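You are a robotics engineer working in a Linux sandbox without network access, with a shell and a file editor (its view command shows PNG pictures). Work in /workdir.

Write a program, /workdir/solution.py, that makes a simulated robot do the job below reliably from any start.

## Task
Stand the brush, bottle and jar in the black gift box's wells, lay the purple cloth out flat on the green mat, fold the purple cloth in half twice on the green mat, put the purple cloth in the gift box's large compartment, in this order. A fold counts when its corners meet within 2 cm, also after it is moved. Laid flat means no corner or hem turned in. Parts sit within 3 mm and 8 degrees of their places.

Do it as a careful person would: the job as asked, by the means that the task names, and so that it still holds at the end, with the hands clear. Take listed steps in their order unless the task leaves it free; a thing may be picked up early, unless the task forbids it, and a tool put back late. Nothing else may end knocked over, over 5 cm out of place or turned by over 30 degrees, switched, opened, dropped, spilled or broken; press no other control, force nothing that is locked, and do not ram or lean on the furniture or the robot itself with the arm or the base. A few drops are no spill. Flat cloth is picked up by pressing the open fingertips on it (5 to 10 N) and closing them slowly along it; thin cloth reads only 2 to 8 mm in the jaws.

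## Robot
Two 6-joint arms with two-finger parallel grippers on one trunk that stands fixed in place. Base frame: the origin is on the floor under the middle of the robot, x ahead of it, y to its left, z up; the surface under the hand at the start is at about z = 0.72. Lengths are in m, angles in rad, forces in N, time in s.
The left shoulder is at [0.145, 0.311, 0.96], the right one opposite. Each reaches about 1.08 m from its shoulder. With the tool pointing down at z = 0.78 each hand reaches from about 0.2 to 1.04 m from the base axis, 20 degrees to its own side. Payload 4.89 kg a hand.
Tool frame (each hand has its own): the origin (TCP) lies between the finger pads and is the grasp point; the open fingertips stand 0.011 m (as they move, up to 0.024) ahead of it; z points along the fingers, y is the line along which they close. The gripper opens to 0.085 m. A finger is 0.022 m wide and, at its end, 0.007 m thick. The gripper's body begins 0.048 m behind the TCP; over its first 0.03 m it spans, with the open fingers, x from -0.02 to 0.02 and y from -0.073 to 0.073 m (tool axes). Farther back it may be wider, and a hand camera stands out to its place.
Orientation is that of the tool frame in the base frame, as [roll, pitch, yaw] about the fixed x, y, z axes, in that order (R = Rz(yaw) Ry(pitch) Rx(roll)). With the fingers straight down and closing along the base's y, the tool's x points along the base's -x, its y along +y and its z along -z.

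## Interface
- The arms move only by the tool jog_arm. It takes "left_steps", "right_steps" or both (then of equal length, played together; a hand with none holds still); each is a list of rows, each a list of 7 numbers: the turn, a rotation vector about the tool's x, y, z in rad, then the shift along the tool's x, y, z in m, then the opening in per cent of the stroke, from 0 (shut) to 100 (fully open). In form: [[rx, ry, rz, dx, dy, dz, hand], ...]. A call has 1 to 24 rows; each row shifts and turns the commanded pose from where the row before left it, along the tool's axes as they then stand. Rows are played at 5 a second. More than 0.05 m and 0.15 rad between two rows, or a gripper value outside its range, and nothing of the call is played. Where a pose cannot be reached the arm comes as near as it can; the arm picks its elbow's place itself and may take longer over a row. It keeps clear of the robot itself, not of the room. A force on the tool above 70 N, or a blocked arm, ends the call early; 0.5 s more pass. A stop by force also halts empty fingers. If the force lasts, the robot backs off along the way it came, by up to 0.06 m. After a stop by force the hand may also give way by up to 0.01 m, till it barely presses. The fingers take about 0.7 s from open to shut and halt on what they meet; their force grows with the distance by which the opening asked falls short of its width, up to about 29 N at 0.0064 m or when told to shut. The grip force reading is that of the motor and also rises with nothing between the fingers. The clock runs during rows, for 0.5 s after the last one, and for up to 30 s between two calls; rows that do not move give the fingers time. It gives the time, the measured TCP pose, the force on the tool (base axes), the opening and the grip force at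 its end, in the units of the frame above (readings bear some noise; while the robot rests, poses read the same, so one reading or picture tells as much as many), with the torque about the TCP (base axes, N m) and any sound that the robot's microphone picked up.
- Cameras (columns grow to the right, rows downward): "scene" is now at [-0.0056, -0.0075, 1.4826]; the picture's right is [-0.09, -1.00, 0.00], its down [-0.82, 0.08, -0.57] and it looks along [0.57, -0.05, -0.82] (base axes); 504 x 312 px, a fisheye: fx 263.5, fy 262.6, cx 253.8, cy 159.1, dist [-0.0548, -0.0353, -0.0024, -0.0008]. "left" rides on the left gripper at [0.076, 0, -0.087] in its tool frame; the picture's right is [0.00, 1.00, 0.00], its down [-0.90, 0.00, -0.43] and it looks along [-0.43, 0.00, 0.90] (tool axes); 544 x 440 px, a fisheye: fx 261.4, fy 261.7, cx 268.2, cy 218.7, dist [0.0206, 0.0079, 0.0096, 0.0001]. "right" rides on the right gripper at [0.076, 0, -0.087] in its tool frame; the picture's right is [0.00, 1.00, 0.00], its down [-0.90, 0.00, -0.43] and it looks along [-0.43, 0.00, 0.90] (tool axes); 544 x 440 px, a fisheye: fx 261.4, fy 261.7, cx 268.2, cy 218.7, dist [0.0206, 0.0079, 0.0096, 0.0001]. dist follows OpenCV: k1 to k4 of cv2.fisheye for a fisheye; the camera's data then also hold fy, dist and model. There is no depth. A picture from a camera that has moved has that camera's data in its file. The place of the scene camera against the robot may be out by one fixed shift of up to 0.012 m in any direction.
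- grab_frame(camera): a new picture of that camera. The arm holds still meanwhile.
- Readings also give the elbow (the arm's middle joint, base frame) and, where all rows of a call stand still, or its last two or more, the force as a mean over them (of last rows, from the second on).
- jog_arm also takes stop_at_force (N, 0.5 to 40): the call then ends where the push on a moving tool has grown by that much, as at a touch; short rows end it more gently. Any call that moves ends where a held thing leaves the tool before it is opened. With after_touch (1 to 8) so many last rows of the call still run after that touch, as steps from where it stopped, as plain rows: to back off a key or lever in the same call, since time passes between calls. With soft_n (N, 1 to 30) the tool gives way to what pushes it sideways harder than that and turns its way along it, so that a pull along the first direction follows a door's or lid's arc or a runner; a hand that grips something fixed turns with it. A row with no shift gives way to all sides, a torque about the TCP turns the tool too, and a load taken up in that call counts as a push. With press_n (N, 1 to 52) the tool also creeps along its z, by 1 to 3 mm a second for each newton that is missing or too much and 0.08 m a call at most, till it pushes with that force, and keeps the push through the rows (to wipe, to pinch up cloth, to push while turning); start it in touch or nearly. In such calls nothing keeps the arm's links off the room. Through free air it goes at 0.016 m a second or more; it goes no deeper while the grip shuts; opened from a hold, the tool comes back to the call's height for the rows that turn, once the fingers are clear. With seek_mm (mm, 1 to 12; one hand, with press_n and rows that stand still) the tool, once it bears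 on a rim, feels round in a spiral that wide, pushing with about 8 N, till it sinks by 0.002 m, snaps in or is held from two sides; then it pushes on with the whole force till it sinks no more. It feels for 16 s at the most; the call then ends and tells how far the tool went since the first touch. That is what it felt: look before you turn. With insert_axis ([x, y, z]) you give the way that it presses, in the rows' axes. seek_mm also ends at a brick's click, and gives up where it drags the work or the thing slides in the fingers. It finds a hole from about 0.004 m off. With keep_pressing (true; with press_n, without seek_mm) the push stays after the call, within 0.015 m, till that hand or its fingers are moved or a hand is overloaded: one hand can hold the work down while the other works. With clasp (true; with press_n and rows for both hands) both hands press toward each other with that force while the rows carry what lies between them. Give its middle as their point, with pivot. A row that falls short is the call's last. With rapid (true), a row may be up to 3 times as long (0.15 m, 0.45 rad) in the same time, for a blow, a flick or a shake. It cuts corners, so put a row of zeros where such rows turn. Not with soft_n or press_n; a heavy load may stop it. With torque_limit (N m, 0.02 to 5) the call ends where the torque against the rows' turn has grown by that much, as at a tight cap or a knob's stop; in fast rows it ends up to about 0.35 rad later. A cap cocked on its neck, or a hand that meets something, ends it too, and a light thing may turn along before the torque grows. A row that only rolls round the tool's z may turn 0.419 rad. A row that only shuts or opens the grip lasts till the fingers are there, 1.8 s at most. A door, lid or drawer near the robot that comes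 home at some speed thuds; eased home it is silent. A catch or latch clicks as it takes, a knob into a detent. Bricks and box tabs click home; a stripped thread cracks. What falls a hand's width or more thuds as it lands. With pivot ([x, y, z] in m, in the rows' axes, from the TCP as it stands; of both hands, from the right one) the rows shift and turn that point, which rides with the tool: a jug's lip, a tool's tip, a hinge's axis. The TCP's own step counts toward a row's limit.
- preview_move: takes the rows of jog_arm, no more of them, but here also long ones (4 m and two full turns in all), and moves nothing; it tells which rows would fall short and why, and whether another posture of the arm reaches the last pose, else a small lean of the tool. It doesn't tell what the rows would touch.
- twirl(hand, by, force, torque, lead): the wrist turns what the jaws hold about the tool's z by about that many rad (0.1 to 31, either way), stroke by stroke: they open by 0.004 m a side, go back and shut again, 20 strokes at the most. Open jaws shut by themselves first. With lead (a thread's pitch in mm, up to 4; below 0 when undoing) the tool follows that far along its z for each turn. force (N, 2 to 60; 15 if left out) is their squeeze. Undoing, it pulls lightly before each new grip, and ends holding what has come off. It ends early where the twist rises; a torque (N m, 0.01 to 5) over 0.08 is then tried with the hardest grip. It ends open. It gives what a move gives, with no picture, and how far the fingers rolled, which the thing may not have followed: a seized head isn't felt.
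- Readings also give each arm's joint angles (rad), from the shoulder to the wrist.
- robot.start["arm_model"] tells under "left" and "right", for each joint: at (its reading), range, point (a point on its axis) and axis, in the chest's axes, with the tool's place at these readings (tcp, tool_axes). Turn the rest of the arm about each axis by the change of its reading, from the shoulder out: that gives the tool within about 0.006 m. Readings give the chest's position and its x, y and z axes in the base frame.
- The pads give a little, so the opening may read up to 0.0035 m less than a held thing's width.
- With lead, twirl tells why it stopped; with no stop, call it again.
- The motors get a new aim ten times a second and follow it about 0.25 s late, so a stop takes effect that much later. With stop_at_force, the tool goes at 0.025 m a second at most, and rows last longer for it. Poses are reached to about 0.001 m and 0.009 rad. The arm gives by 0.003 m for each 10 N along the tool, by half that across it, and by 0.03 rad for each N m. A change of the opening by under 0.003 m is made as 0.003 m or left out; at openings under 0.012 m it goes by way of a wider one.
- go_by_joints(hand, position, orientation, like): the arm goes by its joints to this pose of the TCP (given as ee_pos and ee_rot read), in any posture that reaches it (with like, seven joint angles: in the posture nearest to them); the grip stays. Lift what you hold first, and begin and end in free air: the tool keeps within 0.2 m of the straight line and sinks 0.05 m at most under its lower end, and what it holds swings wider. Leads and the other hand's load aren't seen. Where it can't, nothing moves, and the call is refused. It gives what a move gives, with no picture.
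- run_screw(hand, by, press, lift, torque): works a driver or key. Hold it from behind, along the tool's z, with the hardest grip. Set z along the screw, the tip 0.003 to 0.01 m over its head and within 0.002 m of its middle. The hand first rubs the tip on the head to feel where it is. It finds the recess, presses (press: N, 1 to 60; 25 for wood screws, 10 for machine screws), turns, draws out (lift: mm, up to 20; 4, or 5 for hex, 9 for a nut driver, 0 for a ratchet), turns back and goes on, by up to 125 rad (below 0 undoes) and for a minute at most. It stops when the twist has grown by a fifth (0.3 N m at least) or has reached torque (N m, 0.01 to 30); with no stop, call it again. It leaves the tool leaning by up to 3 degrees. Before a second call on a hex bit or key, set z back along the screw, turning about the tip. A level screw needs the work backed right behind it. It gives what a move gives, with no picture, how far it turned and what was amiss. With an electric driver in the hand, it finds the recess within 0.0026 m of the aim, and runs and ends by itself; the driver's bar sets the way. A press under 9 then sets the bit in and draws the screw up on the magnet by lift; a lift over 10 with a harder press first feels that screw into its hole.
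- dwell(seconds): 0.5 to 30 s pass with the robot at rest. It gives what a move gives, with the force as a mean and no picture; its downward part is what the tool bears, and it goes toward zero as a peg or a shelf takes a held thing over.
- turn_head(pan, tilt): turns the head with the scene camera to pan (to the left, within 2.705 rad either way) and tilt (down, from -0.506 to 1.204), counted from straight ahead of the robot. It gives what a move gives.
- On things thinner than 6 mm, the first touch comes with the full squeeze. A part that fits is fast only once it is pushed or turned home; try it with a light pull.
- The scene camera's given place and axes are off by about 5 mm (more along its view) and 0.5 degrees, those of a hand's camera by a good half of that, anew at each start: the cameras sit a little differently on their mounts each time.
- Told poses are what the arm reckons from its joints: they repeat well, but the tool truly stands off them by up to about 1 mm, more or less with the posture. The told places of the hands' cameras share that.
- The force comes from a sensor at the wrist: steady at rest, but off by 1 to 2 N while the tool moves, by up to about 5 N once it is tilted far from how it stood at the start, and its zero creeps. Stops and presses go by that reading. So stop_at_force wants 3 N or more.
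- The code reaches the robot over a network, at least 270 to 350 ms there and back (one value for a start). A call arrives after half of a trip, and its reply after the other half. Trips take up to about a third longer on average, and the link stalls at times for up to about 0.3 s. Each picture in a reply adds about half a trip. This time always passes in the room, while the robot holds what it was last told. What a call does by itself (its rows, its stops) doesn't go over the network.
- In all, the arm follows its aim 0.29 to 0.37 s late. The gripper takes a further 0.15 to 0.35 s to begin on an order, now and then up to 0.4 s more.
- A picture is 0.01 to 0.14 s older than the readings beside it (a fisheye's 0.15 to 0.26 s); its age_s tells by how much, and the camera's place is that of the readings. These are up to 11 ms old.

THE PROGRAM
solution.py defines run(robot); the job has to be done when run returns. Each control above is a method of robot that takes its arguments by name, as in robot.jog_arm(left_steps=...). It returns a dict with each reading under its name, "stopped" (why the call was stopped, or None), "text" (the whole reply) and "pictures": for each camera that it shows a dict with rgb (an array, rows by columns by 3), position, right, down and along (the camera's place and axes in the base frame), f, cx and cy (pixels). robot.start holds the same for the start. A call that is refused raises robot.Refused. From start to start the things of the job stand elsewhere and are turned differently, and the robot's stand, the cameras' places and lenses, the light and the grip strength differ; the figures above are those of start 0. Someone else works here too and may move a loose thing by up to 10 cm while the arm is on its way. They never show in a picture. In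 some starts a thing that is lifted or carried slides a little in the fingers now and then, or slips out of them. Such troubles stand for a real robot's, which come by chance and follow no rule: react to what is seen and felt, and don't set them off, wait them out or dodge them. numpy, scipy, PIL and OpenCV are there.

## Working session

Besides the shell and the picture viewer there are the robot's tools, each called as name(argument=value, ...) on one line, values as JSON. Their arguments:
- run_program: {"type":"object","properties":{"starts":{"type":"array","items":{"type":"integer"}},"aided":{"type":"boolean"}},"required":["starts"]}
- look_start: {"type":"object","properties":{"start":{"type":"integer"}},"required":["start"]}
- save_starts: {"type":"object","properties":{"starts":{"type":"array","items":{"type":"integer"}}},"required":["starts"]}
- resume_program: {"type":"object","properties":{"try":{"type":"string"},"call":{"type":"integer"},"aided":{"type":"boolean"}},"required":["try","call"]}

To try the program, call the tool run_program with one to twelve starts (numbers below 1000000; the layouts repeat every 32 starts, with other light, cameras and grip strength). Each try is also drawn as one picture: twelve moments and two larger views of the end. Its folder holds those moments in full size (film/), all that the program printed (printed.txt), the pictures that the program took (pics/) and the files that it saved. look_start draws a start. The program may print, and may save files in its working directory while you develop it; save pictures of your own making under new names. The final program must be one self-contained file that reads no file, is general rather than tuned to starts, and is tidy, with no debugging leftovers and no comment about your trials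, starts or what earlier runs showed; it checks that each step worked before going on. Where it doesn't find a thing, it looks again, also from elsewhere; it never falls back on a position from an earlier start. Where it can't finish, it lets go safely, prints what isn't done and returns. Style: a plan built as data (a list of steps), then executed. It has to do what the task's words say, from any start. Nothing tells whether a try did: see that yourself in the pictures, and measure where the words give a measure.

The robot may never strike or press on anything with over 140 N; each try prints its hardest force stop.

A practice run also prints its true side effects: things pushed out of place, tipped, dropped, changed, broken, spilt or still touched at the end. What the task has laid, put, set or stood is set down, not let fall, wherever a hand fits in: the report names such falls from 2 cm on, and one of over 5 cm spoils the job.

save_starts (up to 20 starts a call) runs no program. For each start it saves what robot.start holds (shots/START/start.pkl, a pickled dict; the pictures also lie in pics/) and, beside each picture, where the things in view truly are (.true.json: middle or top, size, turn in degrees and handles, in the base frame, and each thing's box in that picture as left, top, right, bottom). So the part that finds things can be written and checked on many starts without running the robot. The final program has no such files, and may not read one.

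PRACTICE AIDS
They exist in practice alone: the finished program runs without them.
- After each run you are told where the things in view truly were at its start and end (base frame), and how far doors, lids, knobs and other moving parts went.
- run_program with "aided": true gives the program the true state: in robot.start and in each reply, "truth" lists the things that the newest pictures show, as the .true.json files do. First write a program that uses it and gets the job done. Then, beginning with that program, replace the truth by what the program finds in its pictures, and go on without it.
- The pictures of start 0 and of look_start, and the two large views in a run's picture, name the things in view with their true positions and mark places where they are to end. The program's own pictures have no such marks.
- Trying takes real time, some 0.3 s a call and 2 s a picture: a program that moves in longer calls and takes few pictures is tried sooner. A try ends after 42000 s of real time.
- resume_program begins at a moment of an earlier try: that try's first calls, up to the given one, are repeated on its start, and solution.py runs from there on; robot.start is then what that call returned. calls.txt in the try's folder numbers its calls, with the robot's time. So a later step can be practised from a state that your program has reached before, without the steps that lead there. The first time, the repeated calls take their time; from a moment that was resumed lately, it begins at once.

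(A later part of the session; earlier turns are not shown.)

```bash
cd /workdir; for s in 3 10 11 18 22 23 28; do echo == $s; grep "TROUBLE\|lowered\|seek\|SHORT\|stopped" runs/011_start$s/log.txt | grep -v "does not sit" | cut -c1-150 | awk '{ if ($2=="lowered") printf "%s ", $0; else print "\n" $0 }' | sed -e 's/  */ /g; s/\(\.[0-9]\)[0-9]*/\1/g; s/lowered/L/g' | grep -v '^$' | cut -c1-420; done
```

```text
== 3
 189.7 L [-0.0 0.3 4.2] [0.6, 0.0, 0.8] 259.8 L [0.2 0.4 8.8] [0.7, 0.1, 0.8] 
 265.5 stopped stopped in row 3 (left hand): it sank and bears again, or is held from two sides; the commanded pose is now the measured one
 265.5 seek [1.2 3.1 3.3] t: 265.5
 353.6 L [0.5 0.0 4.1] [0.2, 0.2, 1.5] 
 412.3 TROUBLE the fingers missed the bottle
 477.2 L [-0.1 0.1 -1.4] [0.2, -0.2, 0.4] 525.5 L [-0.1 -0.0 -0.6] [-1.0, 0.6, -0.4] 615.7 L [-0.2 -0.0 3.5] [-0.3, 0.6, 1.0] 687.4 L [ 0.0 -0.0 8.9] [-0.1, 0.1, 0.8] 
 693.2 stopped stopped in row 3 (left hand): it sank and bears again, or is held from two sides; the commanded pose is now the measured one
 693.2 seek [ 0.0 2.0 -1.0] t: 693.2
 783.0 L [ 0.3 -0.0 0.8] [0.7, 0.6, 0.8] 
== 10
 169.2 L [-0.5 -0.2 4.1] [0.2, 0.4, 0.9] 
 233.5 stopped stopped in row 14 (right hand): the held thing left the tool; the commanded pose is now the measured one
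 233.5 TROUBLE it slipped from the fingers
 324.9 stopped stopped in row 19 (right hand): the held thing left the tool; the commanded pose is now the measured one
 324.9 TROUBLE it slipped from the fingers
 398.1 L [ 0.4 0.1 -1.5] [0.4, -0.4, 1.2] 453.5 L [ 0.2 -0.1 -0.4 ] [-1.1, -1.4, -0.2] 514.8 L [ 0.0 -0.6 12.5] [-0.5, -1.0, 0.5] 
 518.9 stopped stopped in row 3 (right hand): it sank and bears again, or is held from two sides; the commanded pose is now the measured one
 518.9 seek [ 0.5 -0.4 4.0] t: 518.9
 587.3 TROUBLE the fingers missed the jar
 659.7 L [ 0.3 -0.6 10.9] [0.1, 0.1, 0.4] 
 664.6 stopped stopped in row 3 (left hand): it sank and bears again, or is held from two sides; the commanded pose is now the measured one
 664.6 seek [ 0.8 -0.3 2.3] t: 664.6
 775.2 L [-0.0 -0.0 16.4] [0.4, -0.5, 1.0] 
 782.8 stopped stopped in row 3 (right hand): it sank and bears again, or is held from two sides; the commanded pose is now the measured one
 782.8 seek [-0.0 -2.5 6.3] t: 782.8
== 11
 185.5 L [ 0.4 0.0 10.0] [-0.5, 0.2, -0.1] 
 189.3 stopped stopped in row 3 (left hand): it sank and bears again, or is held from two sides; the commanded pose is now the measured one
 189.3 seek [2.0 0.2 3.5] t: 189.3
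 260.1 L [ 0.2 -0.7 3.4] [0.0, 0.0, 1.5] 334.1 L [ 0.0 -0.1 10.1] [-0.4, 0.5, 1.0] 
 338.2 stopped stopped in row 3 (left hand): it sank and bears again, or is held from two sides; the commanded pose is now the measured one
 338.2 seek [ 0.5 -0.3 1.7] t: 338.2
 446.9 L [ 0.6 -0.2 11.7] [0.1, -0.1, 0.7] 
 454.4 stopped stopped in row 3 (right hand): it sank and bears again, or is held from two sides; the commanded pose is now the measured one
 454.4 seek [-2.6 -2.7 1.3] t: 454.4
 572.2 L [ 0.1 0.3 11.6] [-0.4, -0.5, 1.2] 
 580.5 stopped stopped in row 3 (right hand): it sank and bears again, or is held from two sides; the commanded pose is now the measured one
 580.5 seek [-2.7 -2.9 1.0] t: 580.5
== 18
 174.2 L [0.3 0.0 2.6] [0.6, 0.5, 1.3] 240.8 L [ 0.2 -0.1 3.7] [0.4, -0.1, 1.0] 308.0 L [ 0.1 -0.6 4.2] [0.5, 0.0, 1.2] 
 381.4 SHORT {'left': (array([ 0.4, -0.3, 0.8, 0.5, 0.0, -0.2]), array([0.5 , 0.4, 1.1, 0. , 0. , 0. ]))} t: 381.4
 381.4 TROUBLE an arm was held up on its way
 427.9 SHORT {'right': (array([ 0.3, -0.3, 0.8, -0.2, 0.0, 0.0]), array([ 0.3, -0.3, 0.7 , -0.2, 0. , 0. ]))} t: 427.9
 429.1 SHORT {'right': (array([ 0.3, -0.3, 0.8, -0.2, 0.0, 0.0]), array([ 0.3, -0.3, 0.7 , -0.2, 0. , 0. ]))} t: 429.1
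 429.1 TROUBLE an arm was held up on its way
 471.4 SHORT {'right': (array([ 0.3, -0.3, 0.8, -0.2, 0.0, 0.0]), array([ 0.3, -0.3, 0.7 , -0.2, 0. , 0. ]))} t: 471.4
 472.5 SHORT {'right': (array([ 0.3, -0.3, 0.8, -0.2, 0.0, 0.0]), array([ 0.3, -0.3, 0.7 , -0.2, 0. , 0. ]))} t: 472.5
 472.5 TROUBLE an arm was held up on its way
 525.4 stopped stopped in row 4 (right hand): the held thing left the tool; the commanded pose is now the measured one
 525.4 TROUBLE it slipped from the fingers
 594.0 L [-0.2 0.1 3.8] [0.5, 0.4, 0.8] 
== 22
 205.2 L [ 0.2 0.1 11.3] [-0.6, 0.2, 0.7] 
 209.3 stopped stopped in row 3 (left hand): it sank and bears again, or is held from two sides; the commanded pose is now the measured one
 209.3 seek [0.0 0.1 3.0] t: 209.3
 297.0 L [ 0.3 -0.0 3.9] [-0.4, 0.2, 0.6] 384.5 L [-0.3 0.3 3.5 ] [-0.2, 0.5, 0.5] 489.5 L [-0.6 0.5 3.2] [-0.5, 0.3, 0.7] 561.7 L [0.7 0.0 2.7] [-0.3, 0.0, 0.8] 632.1 L [-0.0 -0.3 10.1] [-0.6, -0.4, 0.2] 
 635.8 stopped stopped in row 3 (left hand): it sank and bears again, or is held from two sides; the commanded pose is now the measured one
 635.8 seek [-0.5 1.5 1.3] t: 635.8
 688.6 TROUBLE the jar has been moved
 721.5 TROUBLE the jar has been moved
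== 23
 160.6 stopped stopped in row 5 (right hand): the held thing left the tool; the commanded pose is now the measured one
 160.6 TROUBLE it slipped from the fingers
 268.2 L [-0.0 0.2 14.6] [0.2, 0.6, -0.1] 
 287.1 seek [0.3 0.4 5.9] t: 287.1
 377.9 L [ 0.0 -0.5 4.0] [0.1, 0.7, 1.3] 461.4 L [-0.4 0.1 3.5] [-0.7, -0.2, 1.6] 562.0 L [-0.0 -0.1 1.0] [0.1, 0.5, 1.4] 657.8 L [0.5 0.0 3.6] [0.1, -0.5, 0.9] 761.4 L [ 0.6 -0.1 11.7 ] [0.1, -0.4, -0.5] 
 780.2 seek [0.5 0.0 4.2 ] t: 780.2
== 28
 183.3 L [ 0.3 -0.5 3.2 ] [0.0, -0.9, 0.3] 280.5 L [0.5 0.3 2.7] [-0.5, 1.3, 2.2] 350.5 L [ 0.8 0.6 -0.1] [-0.8, 3.5, 2.6] 422.6 L [0.4 1.4 7.2] [-0.5, 4.8, 3.2] 
 426.8 stopped stopped in row 3 (left hand): it sank and bears again, or is held from two sides; the commanded pose is now the measured one
 426.8 seek [ 0.1 3.7 -3.3] t: 426.8
 504.8 L [-0.2 0.4 8.1] [-0.6, 1.8, 2.8] 
 514.3 stopped stopped in row 3 (left hand): it sank and bears again, or is held from two sides; the commanded pose is now the measured one
 514.3 seek [-2.9 -0.7 2.6] t: 514.3
```

```bash
cd /workdir; f(){ awk -v a=$2 -v b=$3 '$1+0>=a && $1+0<=b' runs/011_start$1/log.txt | sed -e 's/  */ /g; s/\(\.[0-9][0-9][0-9]\)[0-9]*/\1/g' | cut -c1-210; }; echo 18; f 18 240 430 | grep -v "box \|still"; grep -A3 "381.4 SHORT" runs/011_start18/log.txt | cut -c1-300; grep -n "381\.\|427\.9" runs/011_start18/calls.txt | cut -c1-250; echo 28; f 28 290 370;  echo 3; f 3 360 413
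```

```text
18
 240.8 lowered [ 0.236 -0.172 3.777] [0.4, -0.1, 1.0]
 256.4 seated? brush 0.57 0.97 [ 3.047 -0.238 -5.109] 2.4
 256.4 TROUBLE the brush does not sit in its well
 270.9 measure brush 0.96 [ 0.7 -1. 1.2] 1 0
 270.9 carry brush True 0.01 right [ 0.528 -0.455 0.774 -0.292 0.008 -0.002] [ 0.529 -0.452 0.774 -0.272 0.032 -0.032] 0.054
 297.2 gripped 0.034 31.5 [-0.116 0.357 -0.44 ]
 298.5 inhand lifted v 55 true [0.9 0.7 2. ] 0 seen [0.8 0.7 0.3] 0.98 open 0.034
 301.1 inhand over v 57 true [0.6 0.9 1.4] 0 seen [-0.3 0.6 1.1] 0.99 open 0.034
 308.0 lowered [ 0.115 -0.606 4.249] [0.5, 0.0, 1.2]
 323.7 seated? brush 0.58 0.97 [ 3.289 0.487 -4.264] 3.1
 323.7 TROUBLE the brush does not sit in its well
 339.1 measure bottle 0.77 [ 0.8 -0.6 -0.6] 0 0
 339.1 carry bottle True 0.01 left [ 0.311 -0.378 0.780 -1.047 0. 0. ] [ 0.443 -0.406 0.786 -0.913 0.038 -0.022 ] 0.052
 362.3 measure bottle 0.72 [ 0.6 -0. -0.1] 0 0
 381.4 SHORT {'left': (array([ 0.454, -0.367, 0.863, 0.551, 0.092, -0.226]), array([0.5 , 0.42, 1.18, 0. , 0. , 0. ]))} t: 381.4
 381.4 TROUBLE an arm was held up on its way
 403.5 measure bottle 0.78 [ 0.8 -0.6 -0.6] 0 0
 403.5 carry bottle True 0.01 right [ 0.311 -0.378 0.780 -0.261 0. 0. ] [ 0.444 -0.409 0.785 -0.409 -0.001 0.006] 0.052
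 427.9 SHORT {'right': (array([ 0.312, -0.379, 0.815, -0.257, 0.001, 0.007]), array([ 0.312, -0.379, 0.78 , -0.262, 0. , 0. ]))} t: 427.9
 429.1 SHORT {'right': (array([ 0.312, -0.379, 0.815, -0.257, 0.001, 0.007]), array([ 0.312, -0.379, 0.78 , -0.262, 0. , 0. ]))} t: 429.1
 429.1 TROUBLE an arm was held up on its way
 381.4 SHORT {'left': (array([ 0.454, -0.367,  0.863,  0.551,  0.092, -0.226]), array([0.5 , 0.42, 1.18, 0.  , 0.  , 0.  ]))} t: 381.4
left_ee_pos: [0.4541, -0.3667, 0.8629]
left_ee_rot: [-2.901, -0.04, -2.595]
left_force: [0.4, -0.7, -0.5]
178:178 381.4 s jog_arm
197:197 427.9 s jog_arm
28
 295.4 seated? bottle 0.7 0.81 [0.957 0.518 1.840] 0.0
 295.4 TRUE seat bottle [ 72.9 -60.9 8. ] tilt 0 box [0.749, 0.114, 0.743] 93.0
 308.1 measure jar 0.95 [-0.8 -0.6 0.4] 0 0
 308.1 carry jar True 0.66 left [0.897 0.153 0.766 0.785 0.056 0.056] [0.803 0.232 0.771 1.407 0.016 0.085] 0.048
 321.9 box 0.62 [-0.2 -1.6 0.1] 0.0 tilt 0.6
 328.9 still there 0.96 [-0.053 -0.004 ]
 337.2 gripped 0.027 18.5 [-0.031 0.118 0.645]
 338.6 inhand lifted v 55 true [-0.9 -0.1 -0.5] 1 seen [-0.1 -0.5 0.9] 0.99 open 0.027
 342.2 inhand over v 57 true [-1. -0.4 0.5] 2 seen [-11.1 0.9 30.6] 0.25 open 0.027
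 342.2 box check 0.537 [0.271 0.759 0.001]
 350.5 lowered [ 0.855 0.657 -0.143] [-0.8, 3.5, 2.6]
 365.0 seated? jar 0.53 0.94 [ 2.937 -0.613 -0.997] 0.0
 365.0 TRUE seat jar [119. -61.3 8. ] tilt 0 box [0.749, 0.113, 0.743] 93.0
 365.0 TROUBLE the jar does not sit in its well
3
 369.7 seated? brush 0.55 0.94 [ 3.177 0.191 -4.232] 2.5
 369.7 TRUE seat brush [95.8 33.6 8. ] tilt 0 box [0.724, 0.077, 0.743] 97.0
 369.7 TROUBLE the brush does not sit in its well
 393.3 measure bottle 0.83 [-0.1 0.4 -0.8] 91 90
 393.3 carry bottle False 0.11 right [ 0.874 -0.104 0.753 1.674 0. 0. ] [ 0.626 -0.194 0.754 1.570 -0. -0. ] 0.052
 402.8 still there 0.82 [0.032 0.660]
 412.3 gripped 0.0 27.0 [0.189 0.101 0.175 ]
 412.3 TROUBLE the fingers missed the bottle
```

```bash
cd /workdir; grep -h "inhand" runs/011_*/log.txt | sed -e 's/  */ /g' | awk '{ $1="";$2=""; print }' | python -c "
import sys,re,numpy as np
R={}
for l in sys.stdin:
    m=re.match(r'\s*(\w+) v \d+ true \[(.*?)\] (\d+) seen \[(.*?)\] ([\d.]+) open ([\d.]+)',l)
    if not m: continue
    w=float(m[6]); p='brush' if w>0.0325 else 'bottle' if w>0.0295 else 'jar'
    R.setdefault((p,m[1]),[]).append(np.r_[np.array(m[2].split(),float),int(m[3]),np.array(m[4].split(),float)])
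np.set_printoptions(precision=1,suppress=True,linewidth=220,floatmode='fixed')
for k in sorted(R):
    if k[1]=='over':
        x=np.array(R[k]); print(k); print(' true x',x[:,0]); print(' true z',x[:,2]); print(' tilt  ',x[:,3]); print(' seen x',x[:,4]);print(' seen z',x[:,6])
"; grep -h "TRUE seat" runs/011_*/log.txt | sed -e 's/[][]/ /g' | awk '$7<8.6{n[$4]++; u[$4]+=$5; v[$4]+=$6} END{for(k in n) print k,n[k],u[k]/n[k],v[k]/n[k]}'; grep -h " box [01]" runs/011_*/log.txt | sed -e 's/[][]/ /g' | awk '{print $3,$4,$5,$6}' | sort -n | awk 'NR%6==1' | tr '\n' ';'
```

```text
('bottle', 'over')
 true x [ 0.1  0.8 -0.2  0.0  0.1 -0.4 -0.4 -0.7 -0.9]
 true z [ 0.2 -0.1  0.5 -1.2 -0.3  0.1 -0.3 -0.2 -0.1]
 tilt   [1.0 1.0 0.0 3.0 1.0 1.0 0.0 5.0 2.0]
 seen x [-2.4 -2.1 -2.1 -0.5 -1.5 -1.9 -0.7 -1.2  0.8]
 seen z [ 3.8  2.7  4.2 -1.0  1.3  2.3  1.2  0.9 -2.6]
('brush', 'over')
 true x [-0.9  0.9 -0.5  1.2  0.5  0.6 -1.6 -0.4 -0.5  0.6  0.0  0.6 -0.7 -0.8 -0.8 -0.2]
 true z [ 0.6  0.3 -0.7 -0.7  0.6  1.4  0.2  0.8  0.1 -0.3  0.5  0.2  0.3  0.7  0.4  0.2]
 tilt   [1.0 1.0 1.0 2.0 1.0 0.0 1.0 0.0 3.0 1.0 1.0 0.0 2.0 1.0 5.0 6.0]
 seen x [-1.4 -0.9 -5.1  0.2 -0.4 -0.3 -2.3 -0.8 -1.2 -2.8 -4.6 -2.3 -1.3 -2.3 -2.1 -0.9]
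 seen z [ 0.5  0.8  6.8 -1.9  0.5  1.1  1.3  0.8  0.5  2.0  5.8  2.2  0.6  1.8  1.5  1.7]
('jar', 'over')
 true x [-1.2 -0.6 -0.5  0.2  0.0 -1.2 -0.4  0.7  0.2  0.5  0.5  0.0  0.1  0.3 -1.0  0.8  0.5 -0.8]
 true z [-0.7  1.0 -1.7  0.7  1.3 -1.0  0.3  1.2 -1.2  0.7 -1.5 -0.7 -0.1  1.0  0.5  1.6  0.8 -1.8]
 tilt   [0.0 1.0 0.0 1.0 1.0 1.0 1.0 1.0 0.0 1.0 1.0 1.0 0.0 1.0 2.0 1.0 2.0 1.0]
 seen x [  2.0  -1.2  -0.6 -13.6  -7.7 -11.7  -7.1  -4.7   4.0   7.5   6.9   2.2  -6.1  -6.0 -11.1   0.0   0.5   0.2]
 seen z [-2.2  6.3  0.2 32.3 22.3 30.0 22.9 19.8 -5.9 -8.6 -9.5 -2.4 20.2 22.4 30.6  2.1 -0.0 -1.1]
jar 17 119.882 -60.1412
brush 15 95.1467 33.4533
bottle 9 73.9 -60.0333
0.25 -8.8 -6.8 12.1;0.52 1.8 -2.8 2.9;0.57 0.6 2.8 0.5;0.6 -0.7 0.5 0.3;0.62 0.1 1. 0.8;0.66 2. 3.6 0.1;0.68 1.2 -0.1 0.4;0.71 0.3 1.7 0.4;0.73 -0.9 0.1 0.8;0.75 -0.7 1.1 0.6;0.77 0.1 0.4 0.8;0.89 -0.7 1.2 0.9;0.98 -0.4 0.4 0.2;
```

```bash
cd /workdir && wc -l dev/*.py && cat dev/core.py
```

```text
    12 dev/aid.py
   201 dev/arms.py
   141 dev/base.py
   197 dev/core.py
    59 dev/dbg.py
    30 dev/e1.py
    23 dev/e2.py
    51 dev/e3.py
   123 dev/e4.py
   118 dev/e5.py
   275 dev/e6.py
    37 dev/e7.py
    16 dev/e8.py
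    19 dev/grid.py
    16 dev/mont.py
    33 dev/off.py
   257 dev/old_core.py
   207 dev/parts.py
   163 dev/room.py
    78 dev/sheet.py
   246 dev/things.py
  2302 total
import copy
from collections import namedtuple

import cv2
import numpy as np
from scipy import ndimage, optimize
from scipy.spatial.transform import Rotation

HANDS = ("left", "right")
OTHER = {"left": "right", "right": "left"}
TABLE = 0.72
UP = np.array([0.0, 0.0, 1.0])


class Trouble(Exception):
    """A step did not work out and has to be taken up again."""


# ---------------------------------------------------------------- geometry

def unit(v):
    v = np.asarray(v, float)
    return v / (np.linalg.norm(v) + 1e-12)


def length(v):
    return float(np.linalg.norm(v))


def wrap(angle, period=2 * np.pi):
    return (angle + period / 2) % period - period / 2


def heading(angle):
    return np.array([np.cos(angle), np.sin(angle)])


def bearing(v):
    return float(np.arctan2(v[1], v[0]))


def leftward(v):
    return np.array([-v[1], v[0]])


def turned(vector):
    return Rotation.from_rotvec(vector).as_matrix()


def at_height(xy, z):
    xy = np.asarray(xy, float)
    return np.concatenate([xy, np.full(xy.shape[:-1] + (1,), z)], -1)


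class Frame:
    """A place with three axes."""

    def __init__(self, place, axes):
        self.place, self.axes = np.asarray(place, float), np.asarray(axes, float)

    def __call__(self, points):
        return np.asarray(points, float) @ self.axes.T + self.place

    def __mul__(self, other):
        return Frame(self(other.place), self.axes @ other.axes)

    def inverse(self):
        return Frame(-self.place @ self.axes, self.axes.T)

    def nudged(self, change):
        """Shifted by the first three numbers and turned by the last three, in the base's axes."""
        return Frame(self.place + change[:3], turned(change[3:]) @ self.axes)

    def tilt(self):
        return float(np.arccos(np.clip(self.axes[2, 2], -1, 1)))


def pose(xy, z, yaw=0.0, lean=(0.0, 0.0)):
    """A hand's pose: its place, the way its camera faces, and the way its fingers lean off plumb."""
    return np.array([xy[0], xy[1], z, yaw, lean[0], lean[1]], float)


def shifted(q, xy=(0.0, 0.0), z=0.0, yaw=0.0):
    return q + pose(xy, z, yaw)


def frame_of(q):
    return Frame(q[:3], turned([q[5], -q[4], 0.0]) @ turned(UP * q[3]) @ np.diag([-1.0, 1.0, -1.0]))


def pose_of(frame):
    along = frame.axes[:, 2]
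    lean = unit(along[:2]) * np.arccos(np.clip(-along[2], -1, 1))
    plumb = turned([-lean[1], lean[0], 0.0]) @ frame.axes
    return pose(frame.place, frame.place[2], bearing(-plumb[:2, 0]), lean)


def refine(misfit, start, steps, rounds, scale=np.inf):
    """Gauss-Newton on misfit(x), which counts less and less beyond `scale`."""
    x = np.array(start, float)
    for _ in range(rounds):
        now = misfit(x)
        slopes = np.stack([misfit(x + step) - now for step in np.diag(steps)], 1)
        weights = 1 / np.sqrt(1 + (now / scale) ** 2)
        change = np.linalg.lstsq(slopes * weights[:, None], -now * weights, rcond=1e-4)[0]
        x += change / max(1.0, np.abs(change).max() / 12) * steps
        if np.abs(change).max() < 0.1:
            break
    return x


# ---------------------------------------------------------------- cameras

class View:
    """One fisheye picture with its camera's place."""

    ANGLES = np.linspace(0.0, 1.35, 1400)

    def __init__(self, picture, opening=None):
        self.rgb = np.ascontiguousarray(picture["rgb"])
        self.place = np.array(picture["position"], float)
        self.axes = np.array([picture["right"], picture["down"], picture["along"]], float).T
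        self.focal = np.array([picture["f"], picture.get("fy", picture["f"])], float)
        self.middle = np.array([picture["cx"], picture["cy"]], float)
        self.dist = np.array(picture.get("dist", np.zeros(4)), float)
        self.opening = opening

    def remounted(self, error):
        """The same view from a camera that sits off by `error` (shift and turn in its own axes)."""
        view = copy.copy(self)
        view.place, view.axes = self.place + self.axes @ error[:3], self.axes @ turned(error[3:])
        return view

    def _bend(self, t):
        k, s = self.dist, t * t
        return t * (1 + s * (k[0] + s * (k[1] + s * (k[2] + s * k[3]))))

    def project(self, points):
        q = (np.asarray(points, float) - self.place) @ self.axes
        r = np.hypot(q[..., 0], q[..., 1]) + 1e-12
        t = np.minimum(np.arctan2(r, q[..., 2]), self.ANGLES[-1])
        return q[..., :2] * (self._bend(t) / r)[..., None] * self.focal + self.middle

    def cast(self, points, z):
        """Where the points appear on the level z."""
        rays = np.asarray(points, float) - self.place
        return (self.place + rays * ((z - self.place[2]) / np.minimum(rays[..., 2:], -1e-3)))[..., :2]

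    def sample(self, image, points):
        px = self.project(points).astype(np.float32)
        return cv2.remap(image, px[..., 0], px[..., 1], cv2.INTER_LINEAR)

    def tints(self):
        """The logarithms of red over green, of blue over green, and of the brightness."""
        red, green, blue = np.log(cv2.GaussianBlur(self.rgb.astype(np.float32), (0, 0), 0.7) + 6).transpose(2, 0, 1)
        return red - green, blue - green, (red + green + blue) / 3

    def shows(self, points):
        """Which of the points lie in the picture, and not behind the camera's own gripper."""
        rows, columns = self.rgb.shape[:2]
        px = self.project(points)
        across, down = np.moveaxis((px - self.middle) / self.focal, -1, 0)
        seen = (px > 1).all(-1) & (px < (columns - 2, rows - 2)).all(-1) & (np.hypot(across, down) < 1.03)
        if self.opening is not None:
            across, gap = np.abs(across), self.opening / 0.27
            seen &= (down < 0.05 + 0.7 * self.opening) | (across < gap - 0.02) & (down < 0.52) \
                | (across > gap + 0.14 + 1.2 * np.maximum(down - 0.1, 0)) & (down < 0.3)
        return seen


class Chart:
    """A square grid on a level; its columns run along x, its rows along y."""

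    def __init__(self, centre, half, cell, z=TABLE):
        self.cell, self.z = cell, z
        self.size = int(round(2 * half / cell))
        self.origin = np.asarray(centre[:2], float) - half
        self.points = at_height(self.place(np.stack(np.meshgrid(*[np.arange(self.size)] * 2), -1)), z)

    def place(self, cells):
        return self.origin + np.asarray(cells, float) * self.cell

    def cells(self, xy):
        return (np.asarray(xy, float) - self.origin) / self.cell

    def patches(self, mask):
        """The outlines of the mask's patches with their areas, largest first."""
        outlines = cv2.findContours(mask.astype(np.uint8), cv2.RETR_EXTERNAL, cv2.CHAIN_APPROX_NONE)[0]
        found = [(self.place(outline[:, 0]), cv2.contourArea(outline) * self.cell ** 2) for outline in outlines]
        return sorted(found, key=lambda patch: -patch[1])


def rectangle_round(points):
    """The corners of the least rectangle round the points, anticlockwise."""
    corners = cv2.boxPoints(cv2.minAreaRect((points * 1000).astype(np.float32))).astype(float) / 1000
    return corners if leftward(corners[1] - corners[0]) @ (corners[2] - corners[1]) > 0 else corners[::-1]
```

```bash
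cd /workdir && cat dev/things.py
```

```text
# ---------------------------------------------------------------- seeing the mat

def greenness(view):
    red, blue, _ = view.tints()
    return np.minimum(-red - 0.2, -blue - 0.06)


def mat_corners(views):
    """The mat's corners as the views show them together, or None."""
    chart = Chart((0.6, 0.0), 0.9, 0.004)
    green = np.any([view.shows(chart.points) & (view.sample(greenness(view), chart.points) > 0) for view in views], 0)
    for outline, area in chart.patches(ndimage.binary_opening(ndimage.binary_closing(green), iterations=3))[:1]:
        corners = rectangle_round(outline)
        sides = np.linalg.norm(corners - np.roll(corners, 1, 0), axis=1)
        if area > 0.11 and 0.37 < sides.min() and sides.max() < 0.5:
            return corners
    return None


def mount_error(views, centre):
    """How a hand's camera sits off its told place: what makes the mat's lines fall together in its views."""
    points = Chart(centre, 0.2, 0.002).points
    on_mat = np.array([view.shows(points) & ndimage.binary_erosion(
        ndimage.binary_closing(view.sample(greenness(view), points) > 0, iterations=2), iterations=5) for view in views])
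    used = on_mat & (on_mat.sum(0) > 1)
    error = np.zeros(6)
    for blur in (0.005, 0.002, 0.001):
        lines = []
        for view in views:
            light, width = view.tints()[2], blur * view.focal[0] / (view.place[2] - TABLE)
            ridges = cv2.morphologyEx(light, cv2.MORPH_TOPHAT, np.ones((5, 5), np.uint8))
            lines.append(cv2.GaussianBlur(ridges, (0, 0), width))

        def misfit(x):
            layers = np.array([view.remounted(x).sample(image, points) for view, image in zip(views, lines)])
            layers /= (layers * used).sum((1, 2), keepdims=True) / (used.sum((1, 2), keepdims=True) + 1e-9) + 1e-9
            spread = (layers - (layers * used).sum(0) / np.maximum(used.sum(0), 1))[used]
            return np.concatenate([spread, x[:3] / 0.002, x[3:] / 0.004])
        error = refine(misfit, error, np.repeat([0.15 * blur, 0.5 * blur], 3), 6)
    return error


# ---------------------------------------------------------------- seeing the gift box

# The box's frame lies under its middle; x runs toward the insert with the wells.
BOX = np.array([0.29, 0.2, 0.03])
BOX_WALL, BOX_FLOOR, INSERT_TOP = 0.003, 0.004, 0.016
COMPARTMENT = np.array([-0.045, 0.0, BOX_FLOOR])
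LONG_WELL, WIDE_WELL, NARROW_WELL = (0.095, 0.034), (0.074, -0.06), (0.1195, -0.06)


def ring(radius, count=24):
    return radius * heading(np.arange(count) * 2 * np.pi / count).T


def oblong(size, spacing):
    """Points along an oblong's sides, and the outward way at each."""
    points, ways = [], []
    for way in np.array([(1, 0), (0, 1), (-1, 0), (0, -1)]):
        reach = abs(leftward(way) @ size) / 2 - spacing / 2
        for along in np.linspace(-reach, reach, int(2 * reach / spacing) + 1):
            points.append(way * np.asarray(size) / 2 + along * leftward(way))
            ways.append(way)
    return np.array(points), np.array(ways, float)


def box_edges():
    """Points on the box's sharp edges, and the way to the dark side of each."""
    outer, inner = oblong(BOX[:2] - 0.002, 0.008), oblong(BOX[:2] - 2 * BOX_WALL, 0.008)
    slot = oblong((0.036, 0.102), 0.004)
    edges = [(outer[0], BOX[2], -outer[1]), (inner[0], BOX[2], inner[1]), (slot[0] + LONG_WELL, INSERT_TOP, -slot[1]),
             (ring(0.017) + WIDE_WELL, INSERT_TOP, -ring(1)), (ring(0.015) + NARROW_WELL, INSERT_TOP, -ring(1))]
    return np.vstack([at_height(xy, z) for xy, z, _ in edges]), np.vstack([at_height(way, 0) for *_, way in edges])


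def box_roughly(view, near, half):
    """Where a dark rim round a pale compartment and a grey insert fits best, and how well."""
    chart = Chart(near, half + 0.19, 0.005, TABLE + 0.027)
    light = np.where(view.shows(chart.points), view.sample(view.tints()[2], chart.points), np.nan)
    light = np.nan_to_num(light, nan=np.nanmedian(light) if np.isfinite(light).any() else 0.0).astype(np.float32)
    light = cv2.GaussianBlur(light, (0, 0), 1.0)
    around = Chart((0, 0), 0.1875, chart.cell).points[..., :2] + chart.cell / 2
    best = (-1.0, None)
    for yaw in np.radians(np.arange(0, 360, 4)):
        u, v = around @ heading(yaw), around @ leftward(heading(yaw))
        beyond = np.maximum(np.abs(u) - BOX[0] / 2, np.abs(v) - BOX[1] / 2)
        pattern = np.select([beyond > 0.004, beyond > -0.01, u > 0.05], [0.0, -1.0, 0.3], 0.75).astype(np.float32)
        match = cv2.matchTemplate(light, cv2.GaussianBlur(pattern, (0, 0), 1.0), cv2.TM_CCOEFF_NORMED)
        _, score, _, cell = cv2.minMaxLoc(match)
        if score > best[0]:
            centre = chart.place(np.add(cell, len(pattern) // 2))
            best = (score, Frame(at_height(centre, TABLE + 0.008), turned(UP * yaw)))
    return best


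def box_closely(views, guess, play=(0.012, 0.006, 0.003, 0.0015)):
    """The box's frame fitted to its edges in the views, and the share of the edges that were found."""
    points, ways = box_edges()
    lights = [view.tints()[2] for view in views]
    stiffness = np.array([0, 0, 1, 0.6, 0.6, 0]) * (0.3 if len(views) > 1 else 30)
    change = np.zeros(6)
    for reach in play:
        box, found, looked_for = guess.nudged(change), [], 0
        offsets = np.linspace(-reach, reach, 41)
        for view, light in zip(views, lights):
            dark = ways @ box.axes.T
            sight = view.place - box(points)
            facing = ((sight * dark).sum(1) > 0.12 * sight[:, 2]) & view.shows(box(points))
            if not facing.any():
                continue
            across = box(points[facing])[:, None] + dark[facing][:, None] * offsets[:, None]
            step = 0.0007 * dark[facing][:, None]
            drop = np.exp(view.sample(light, across - step)) - np.exp(view.sample(light, across + step))
            best = (drop * (1 - 0.5 * (offsets / reach) ** 2)).argmax(1)
            rows = np.arange(len(best))
            clear = (drop[rows, best] > 6) & (best > 0) & (best < len(offsets) - 1)
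            found.append((view, points[facing][clear], dark[facing][clear], across[rows, best][clear]))
            looked_for += facing.sum()
        if sum(len(each[1]) for each in found) < 25:
            return guess, 0.0

        def misfit(x):
            model = guess.nudged(x)
            return np.concatenate([((view.cast(model(own), seen[:, 2:]) - seen[:, :2]) * dark[:, :2]).sum(1)
                                   for view, own, dark, seen in found] + [x * stiffness])
        change = refine(misfit, change, np.repeat([0.001, 0.01], 3), 6, reach / 5)
    return guess.nudged(change), float((np.abs(misfit(change)[:-6]) < 0.0008).sum() / looked_for)


# ---------------------------------------------------------------- seeing the parts

# A part is a stack of convex pieces on its foot; `coloured` marks those that show its tell-tale colour.
# It is gripped at the height `hold`, with the fingers ending no lower than `lowest`.
Piece = namedtuple("Piece", "points coloured")
Part = namedtuple("Part", "name pieces colour faintest width height round well hold lowest")


def turned_piece(profile, coloured):
    return Piece(np.vstack([at_height(ring(radius), z) for z, radius in profile]), coloured)


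def block_piece(profile, size, coloured):
    corners = np.array([(1, 1), (-1, 1), (-1, -1), (1, -1)])
    return Piece(np.vstack([at_height(corners * (np.divide(size, 2) - inset), z)
                            for z, slim in profile for inset in (slim + np.array([(0, 0.002), (0.002, 0)]))]), coloured)


BRUSH = Part("brush", [block_piece([(0, 0), (0.008, 0)], (0.034, 0.1), True),
                       block_piece([(0.008, 0), (0.027, 0), (0.03, 0.003)], (0.034, 0.1), True)],
             lambda red, blue, light: np.minimum(red, 3 * (0.12 - blue)), 0.19,
             width=0.034, height=0.03, round=False, well=LONG_WELL, hold=0.022, lowest=0.0145)
BOTTLE = Part("bottle", [turned_piece([(0, 0.016), (0.012, 0.016)], True),
                         turned_piece([(0.012, 0.0162), (0.045, 0.0162)], False),
                         turned_piece([(0.045, 0.016), (0.051, 0.016), (0.06, 0.008)], True),
                         turned_piece([(0.06, 0.009), (0.076, 0.009)], False)],
              lambda red, blue, light: np.minimum(blue - red - 0.1, 4 * blue), 0.43,
              width=0.032, height=0.076, round=True, well=WIDE_WELL, hold=0.042, lowest=0.03)
JAR = Part("jar", [turned_piece([(0, 0.0135), (0.017, 0.0135)], False),
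                   turned_piece([(0.017, 0.014), (0.024, 0.014)], True)],
           lambda red, blue, light: np.minimum(-blue - 0.1, 3 * (0.42 - np.abs(red))) * (red > -0.15), 0.28,
           width=0.028, height=0.024, round=True, well=NARROW_WELL, hold=0.02, lowest=0.014)
PARTS = (BRUSH, BOTTLE, JAR)


def drawn(part, frame, view, chart, sunk):
    """How much of each of the chart's cells the part's colour would cover in a view."""
    canvas = np.zeros((3 * chart.size,) * 2, np.uint8)
    eye = frame.inverse()(view.place)[2]
    for piece in sorted(part.pieces, key=lambda piece: -abs(piece.points[:, 2].mean() - eye)):
        points = np.maximum(piece.points, (-1, -1, sunk))
        cells = (chart.cells(view.cast(frame(points), chart.z)) * 3 + 1) * 16
        cv2.fillConvexPoly(canvas, cv2.convexHull(np.clip(cells, -2e4, 2e4).round().astype(np.int32)),
                           255 * piece.coloured, shift=4)
    return cv2.resize(canvas, (chart.size,) * 2, interpolation=cv2.INTER_AREA).astype(np.float32) / 255


def part_closely(part, views, guess, blurs=(4, 1.5, 0.8), sunk=0.0):
    """The part's frame fitted to its colour in the views, and how well the two overlap."""
    middle = guess(UP * part.height / 2)
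    cell = np.mean([length(view.place - middle) / view.focal[0] for view in views])
    size = np.linalg.norm(np.vstack([piece.points for piece in part.pieces]) - UP * part.height / 2, axis=1).max()
    chart = Chart(middle, 1.25 * size + 14 * cell, cell, middle[2])
    shown = np.array([view.shows(chart.points) for view in views])
    seen = np.array([view.sample(part.colour(*view.tints()), chart.points) for view in views]) * shown
    if (seen > part.faintest).sum() < 12:
        return guess, 0.0
    seen = np.clip((seen / np.percentile(seen[seen > part.faintest], 60) - 0.38) / 0.3, 0, 1)
    centred, foot = Frame(middle, guess.axes), Frame(-UP * part.height / 2, np.eye(3))
    stiffness = np.array([0, 0, 100, 0, 0, 0.5, 3.0])
    stiffness[3:5] = 300 if part.round else 15

    def expected(x):
        """The colour as the cameras would show it; the last number lets its edge creep in or out."""
        layers = [cv2.GaussianBlur(drawn(part, centred.nudged(x[:6]) * foot, view, chart, sunk), (0, 0), 1.6)
                  for view in views]
        return np.clip((np.array(layers) - 0.55 + x[6]) / 0.4 + 0.5, 0, 1) * shown

    change = np.zeros(7)
    for blur in blurs:
        def misfit(x):
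            apart = [cv2.GaussianBlur(layer, (0, 0), blur).ravel() for layer in (expected(x) - seen).astype(np.float32)]
            return np.concatenate(apart + [x * stiffness])
        change = refine(misfit, change, np.append(np.repeat([1.0, 1 / size], 3) * cell * max(0.5, blur / 3), 0.05), 6)
    model = expected(change)
    near = ndimage.maximum_filter(model, (1, 9, 9)) > 0
    overlap = np.minimum(model, seen).sum() / (np.maximum(model, seen * near).sum() + 12)
    DBG.creep = change[6]  # dbg
    return centred.nudged(change[:6]) * foot, float(overlap)


def resting_frames(part, xy, way):
    """The ways the part may rest with its colour seen at xy and stretched along `way`."""
    foot = at_height(xy, TABLE + 0.006)
    if not part.round:
        return [Frame(foot, turned(UP * (way + np.pi / 2)))]
    frames = [Frame(foot, np.eye(3))]
    for yaw in np.arange(6) * np.pi / 3:
        axes = turned(UP * yaw) @ turned([0, np.pi / 2, 0])
        frames.append(Frame(foot + UP * part.width / 2 - axes[:, 2] * part.height * 0.6, axes))
    return frames


def spot_part(part, views, near, half):
    """The part's frame where it fits best within `half` of `near`, and how well it fits."""
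    level = TABLE + 0.006 + 0.7 * part.height
    chart = Chart(near, half, max(0.001, half / 250), level)
    face = part.width * (part.width if part.round else 0.1)
    places, best = [], (None, 0.0)
    for view in views:
        mask = view.shows(chart.points) & (view.sample(part.colour(*view.tints()), chart.points) > part.faintest)
        for outline, area in chart.patches(ndimage.binary_opening(mask)):
            corners = rectangle_round(outline)
            long_side = max(corners[1] - corners[0], corners[2] - corners[1], key=length)
            centre = corners.mean(0)
            if 0.15 * face < area < 2.6 * face and all(length(centre - other) > 0.012 for other, _ in places):
                places.append((centre, bearing(long_side)))
    for centre, way in sorted(places, key=lambda each: length(each[0] - near[:2]))[:8]:
        seeing = [view for view in views if view.shows(at_height(centre, level))]
        for guess in resting_frames(part, centre, way) if seeing else []:
            frame, overlap = part_closely(part, seeing, guess, (4, 1.5))
            if overlap > best[1] and -0.012 < frame(UP * part.height / 2)[2] - TABLE < 0.075:
                best = frame, overlap
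            if best[1] > 0.75:
                return best
    return best
```

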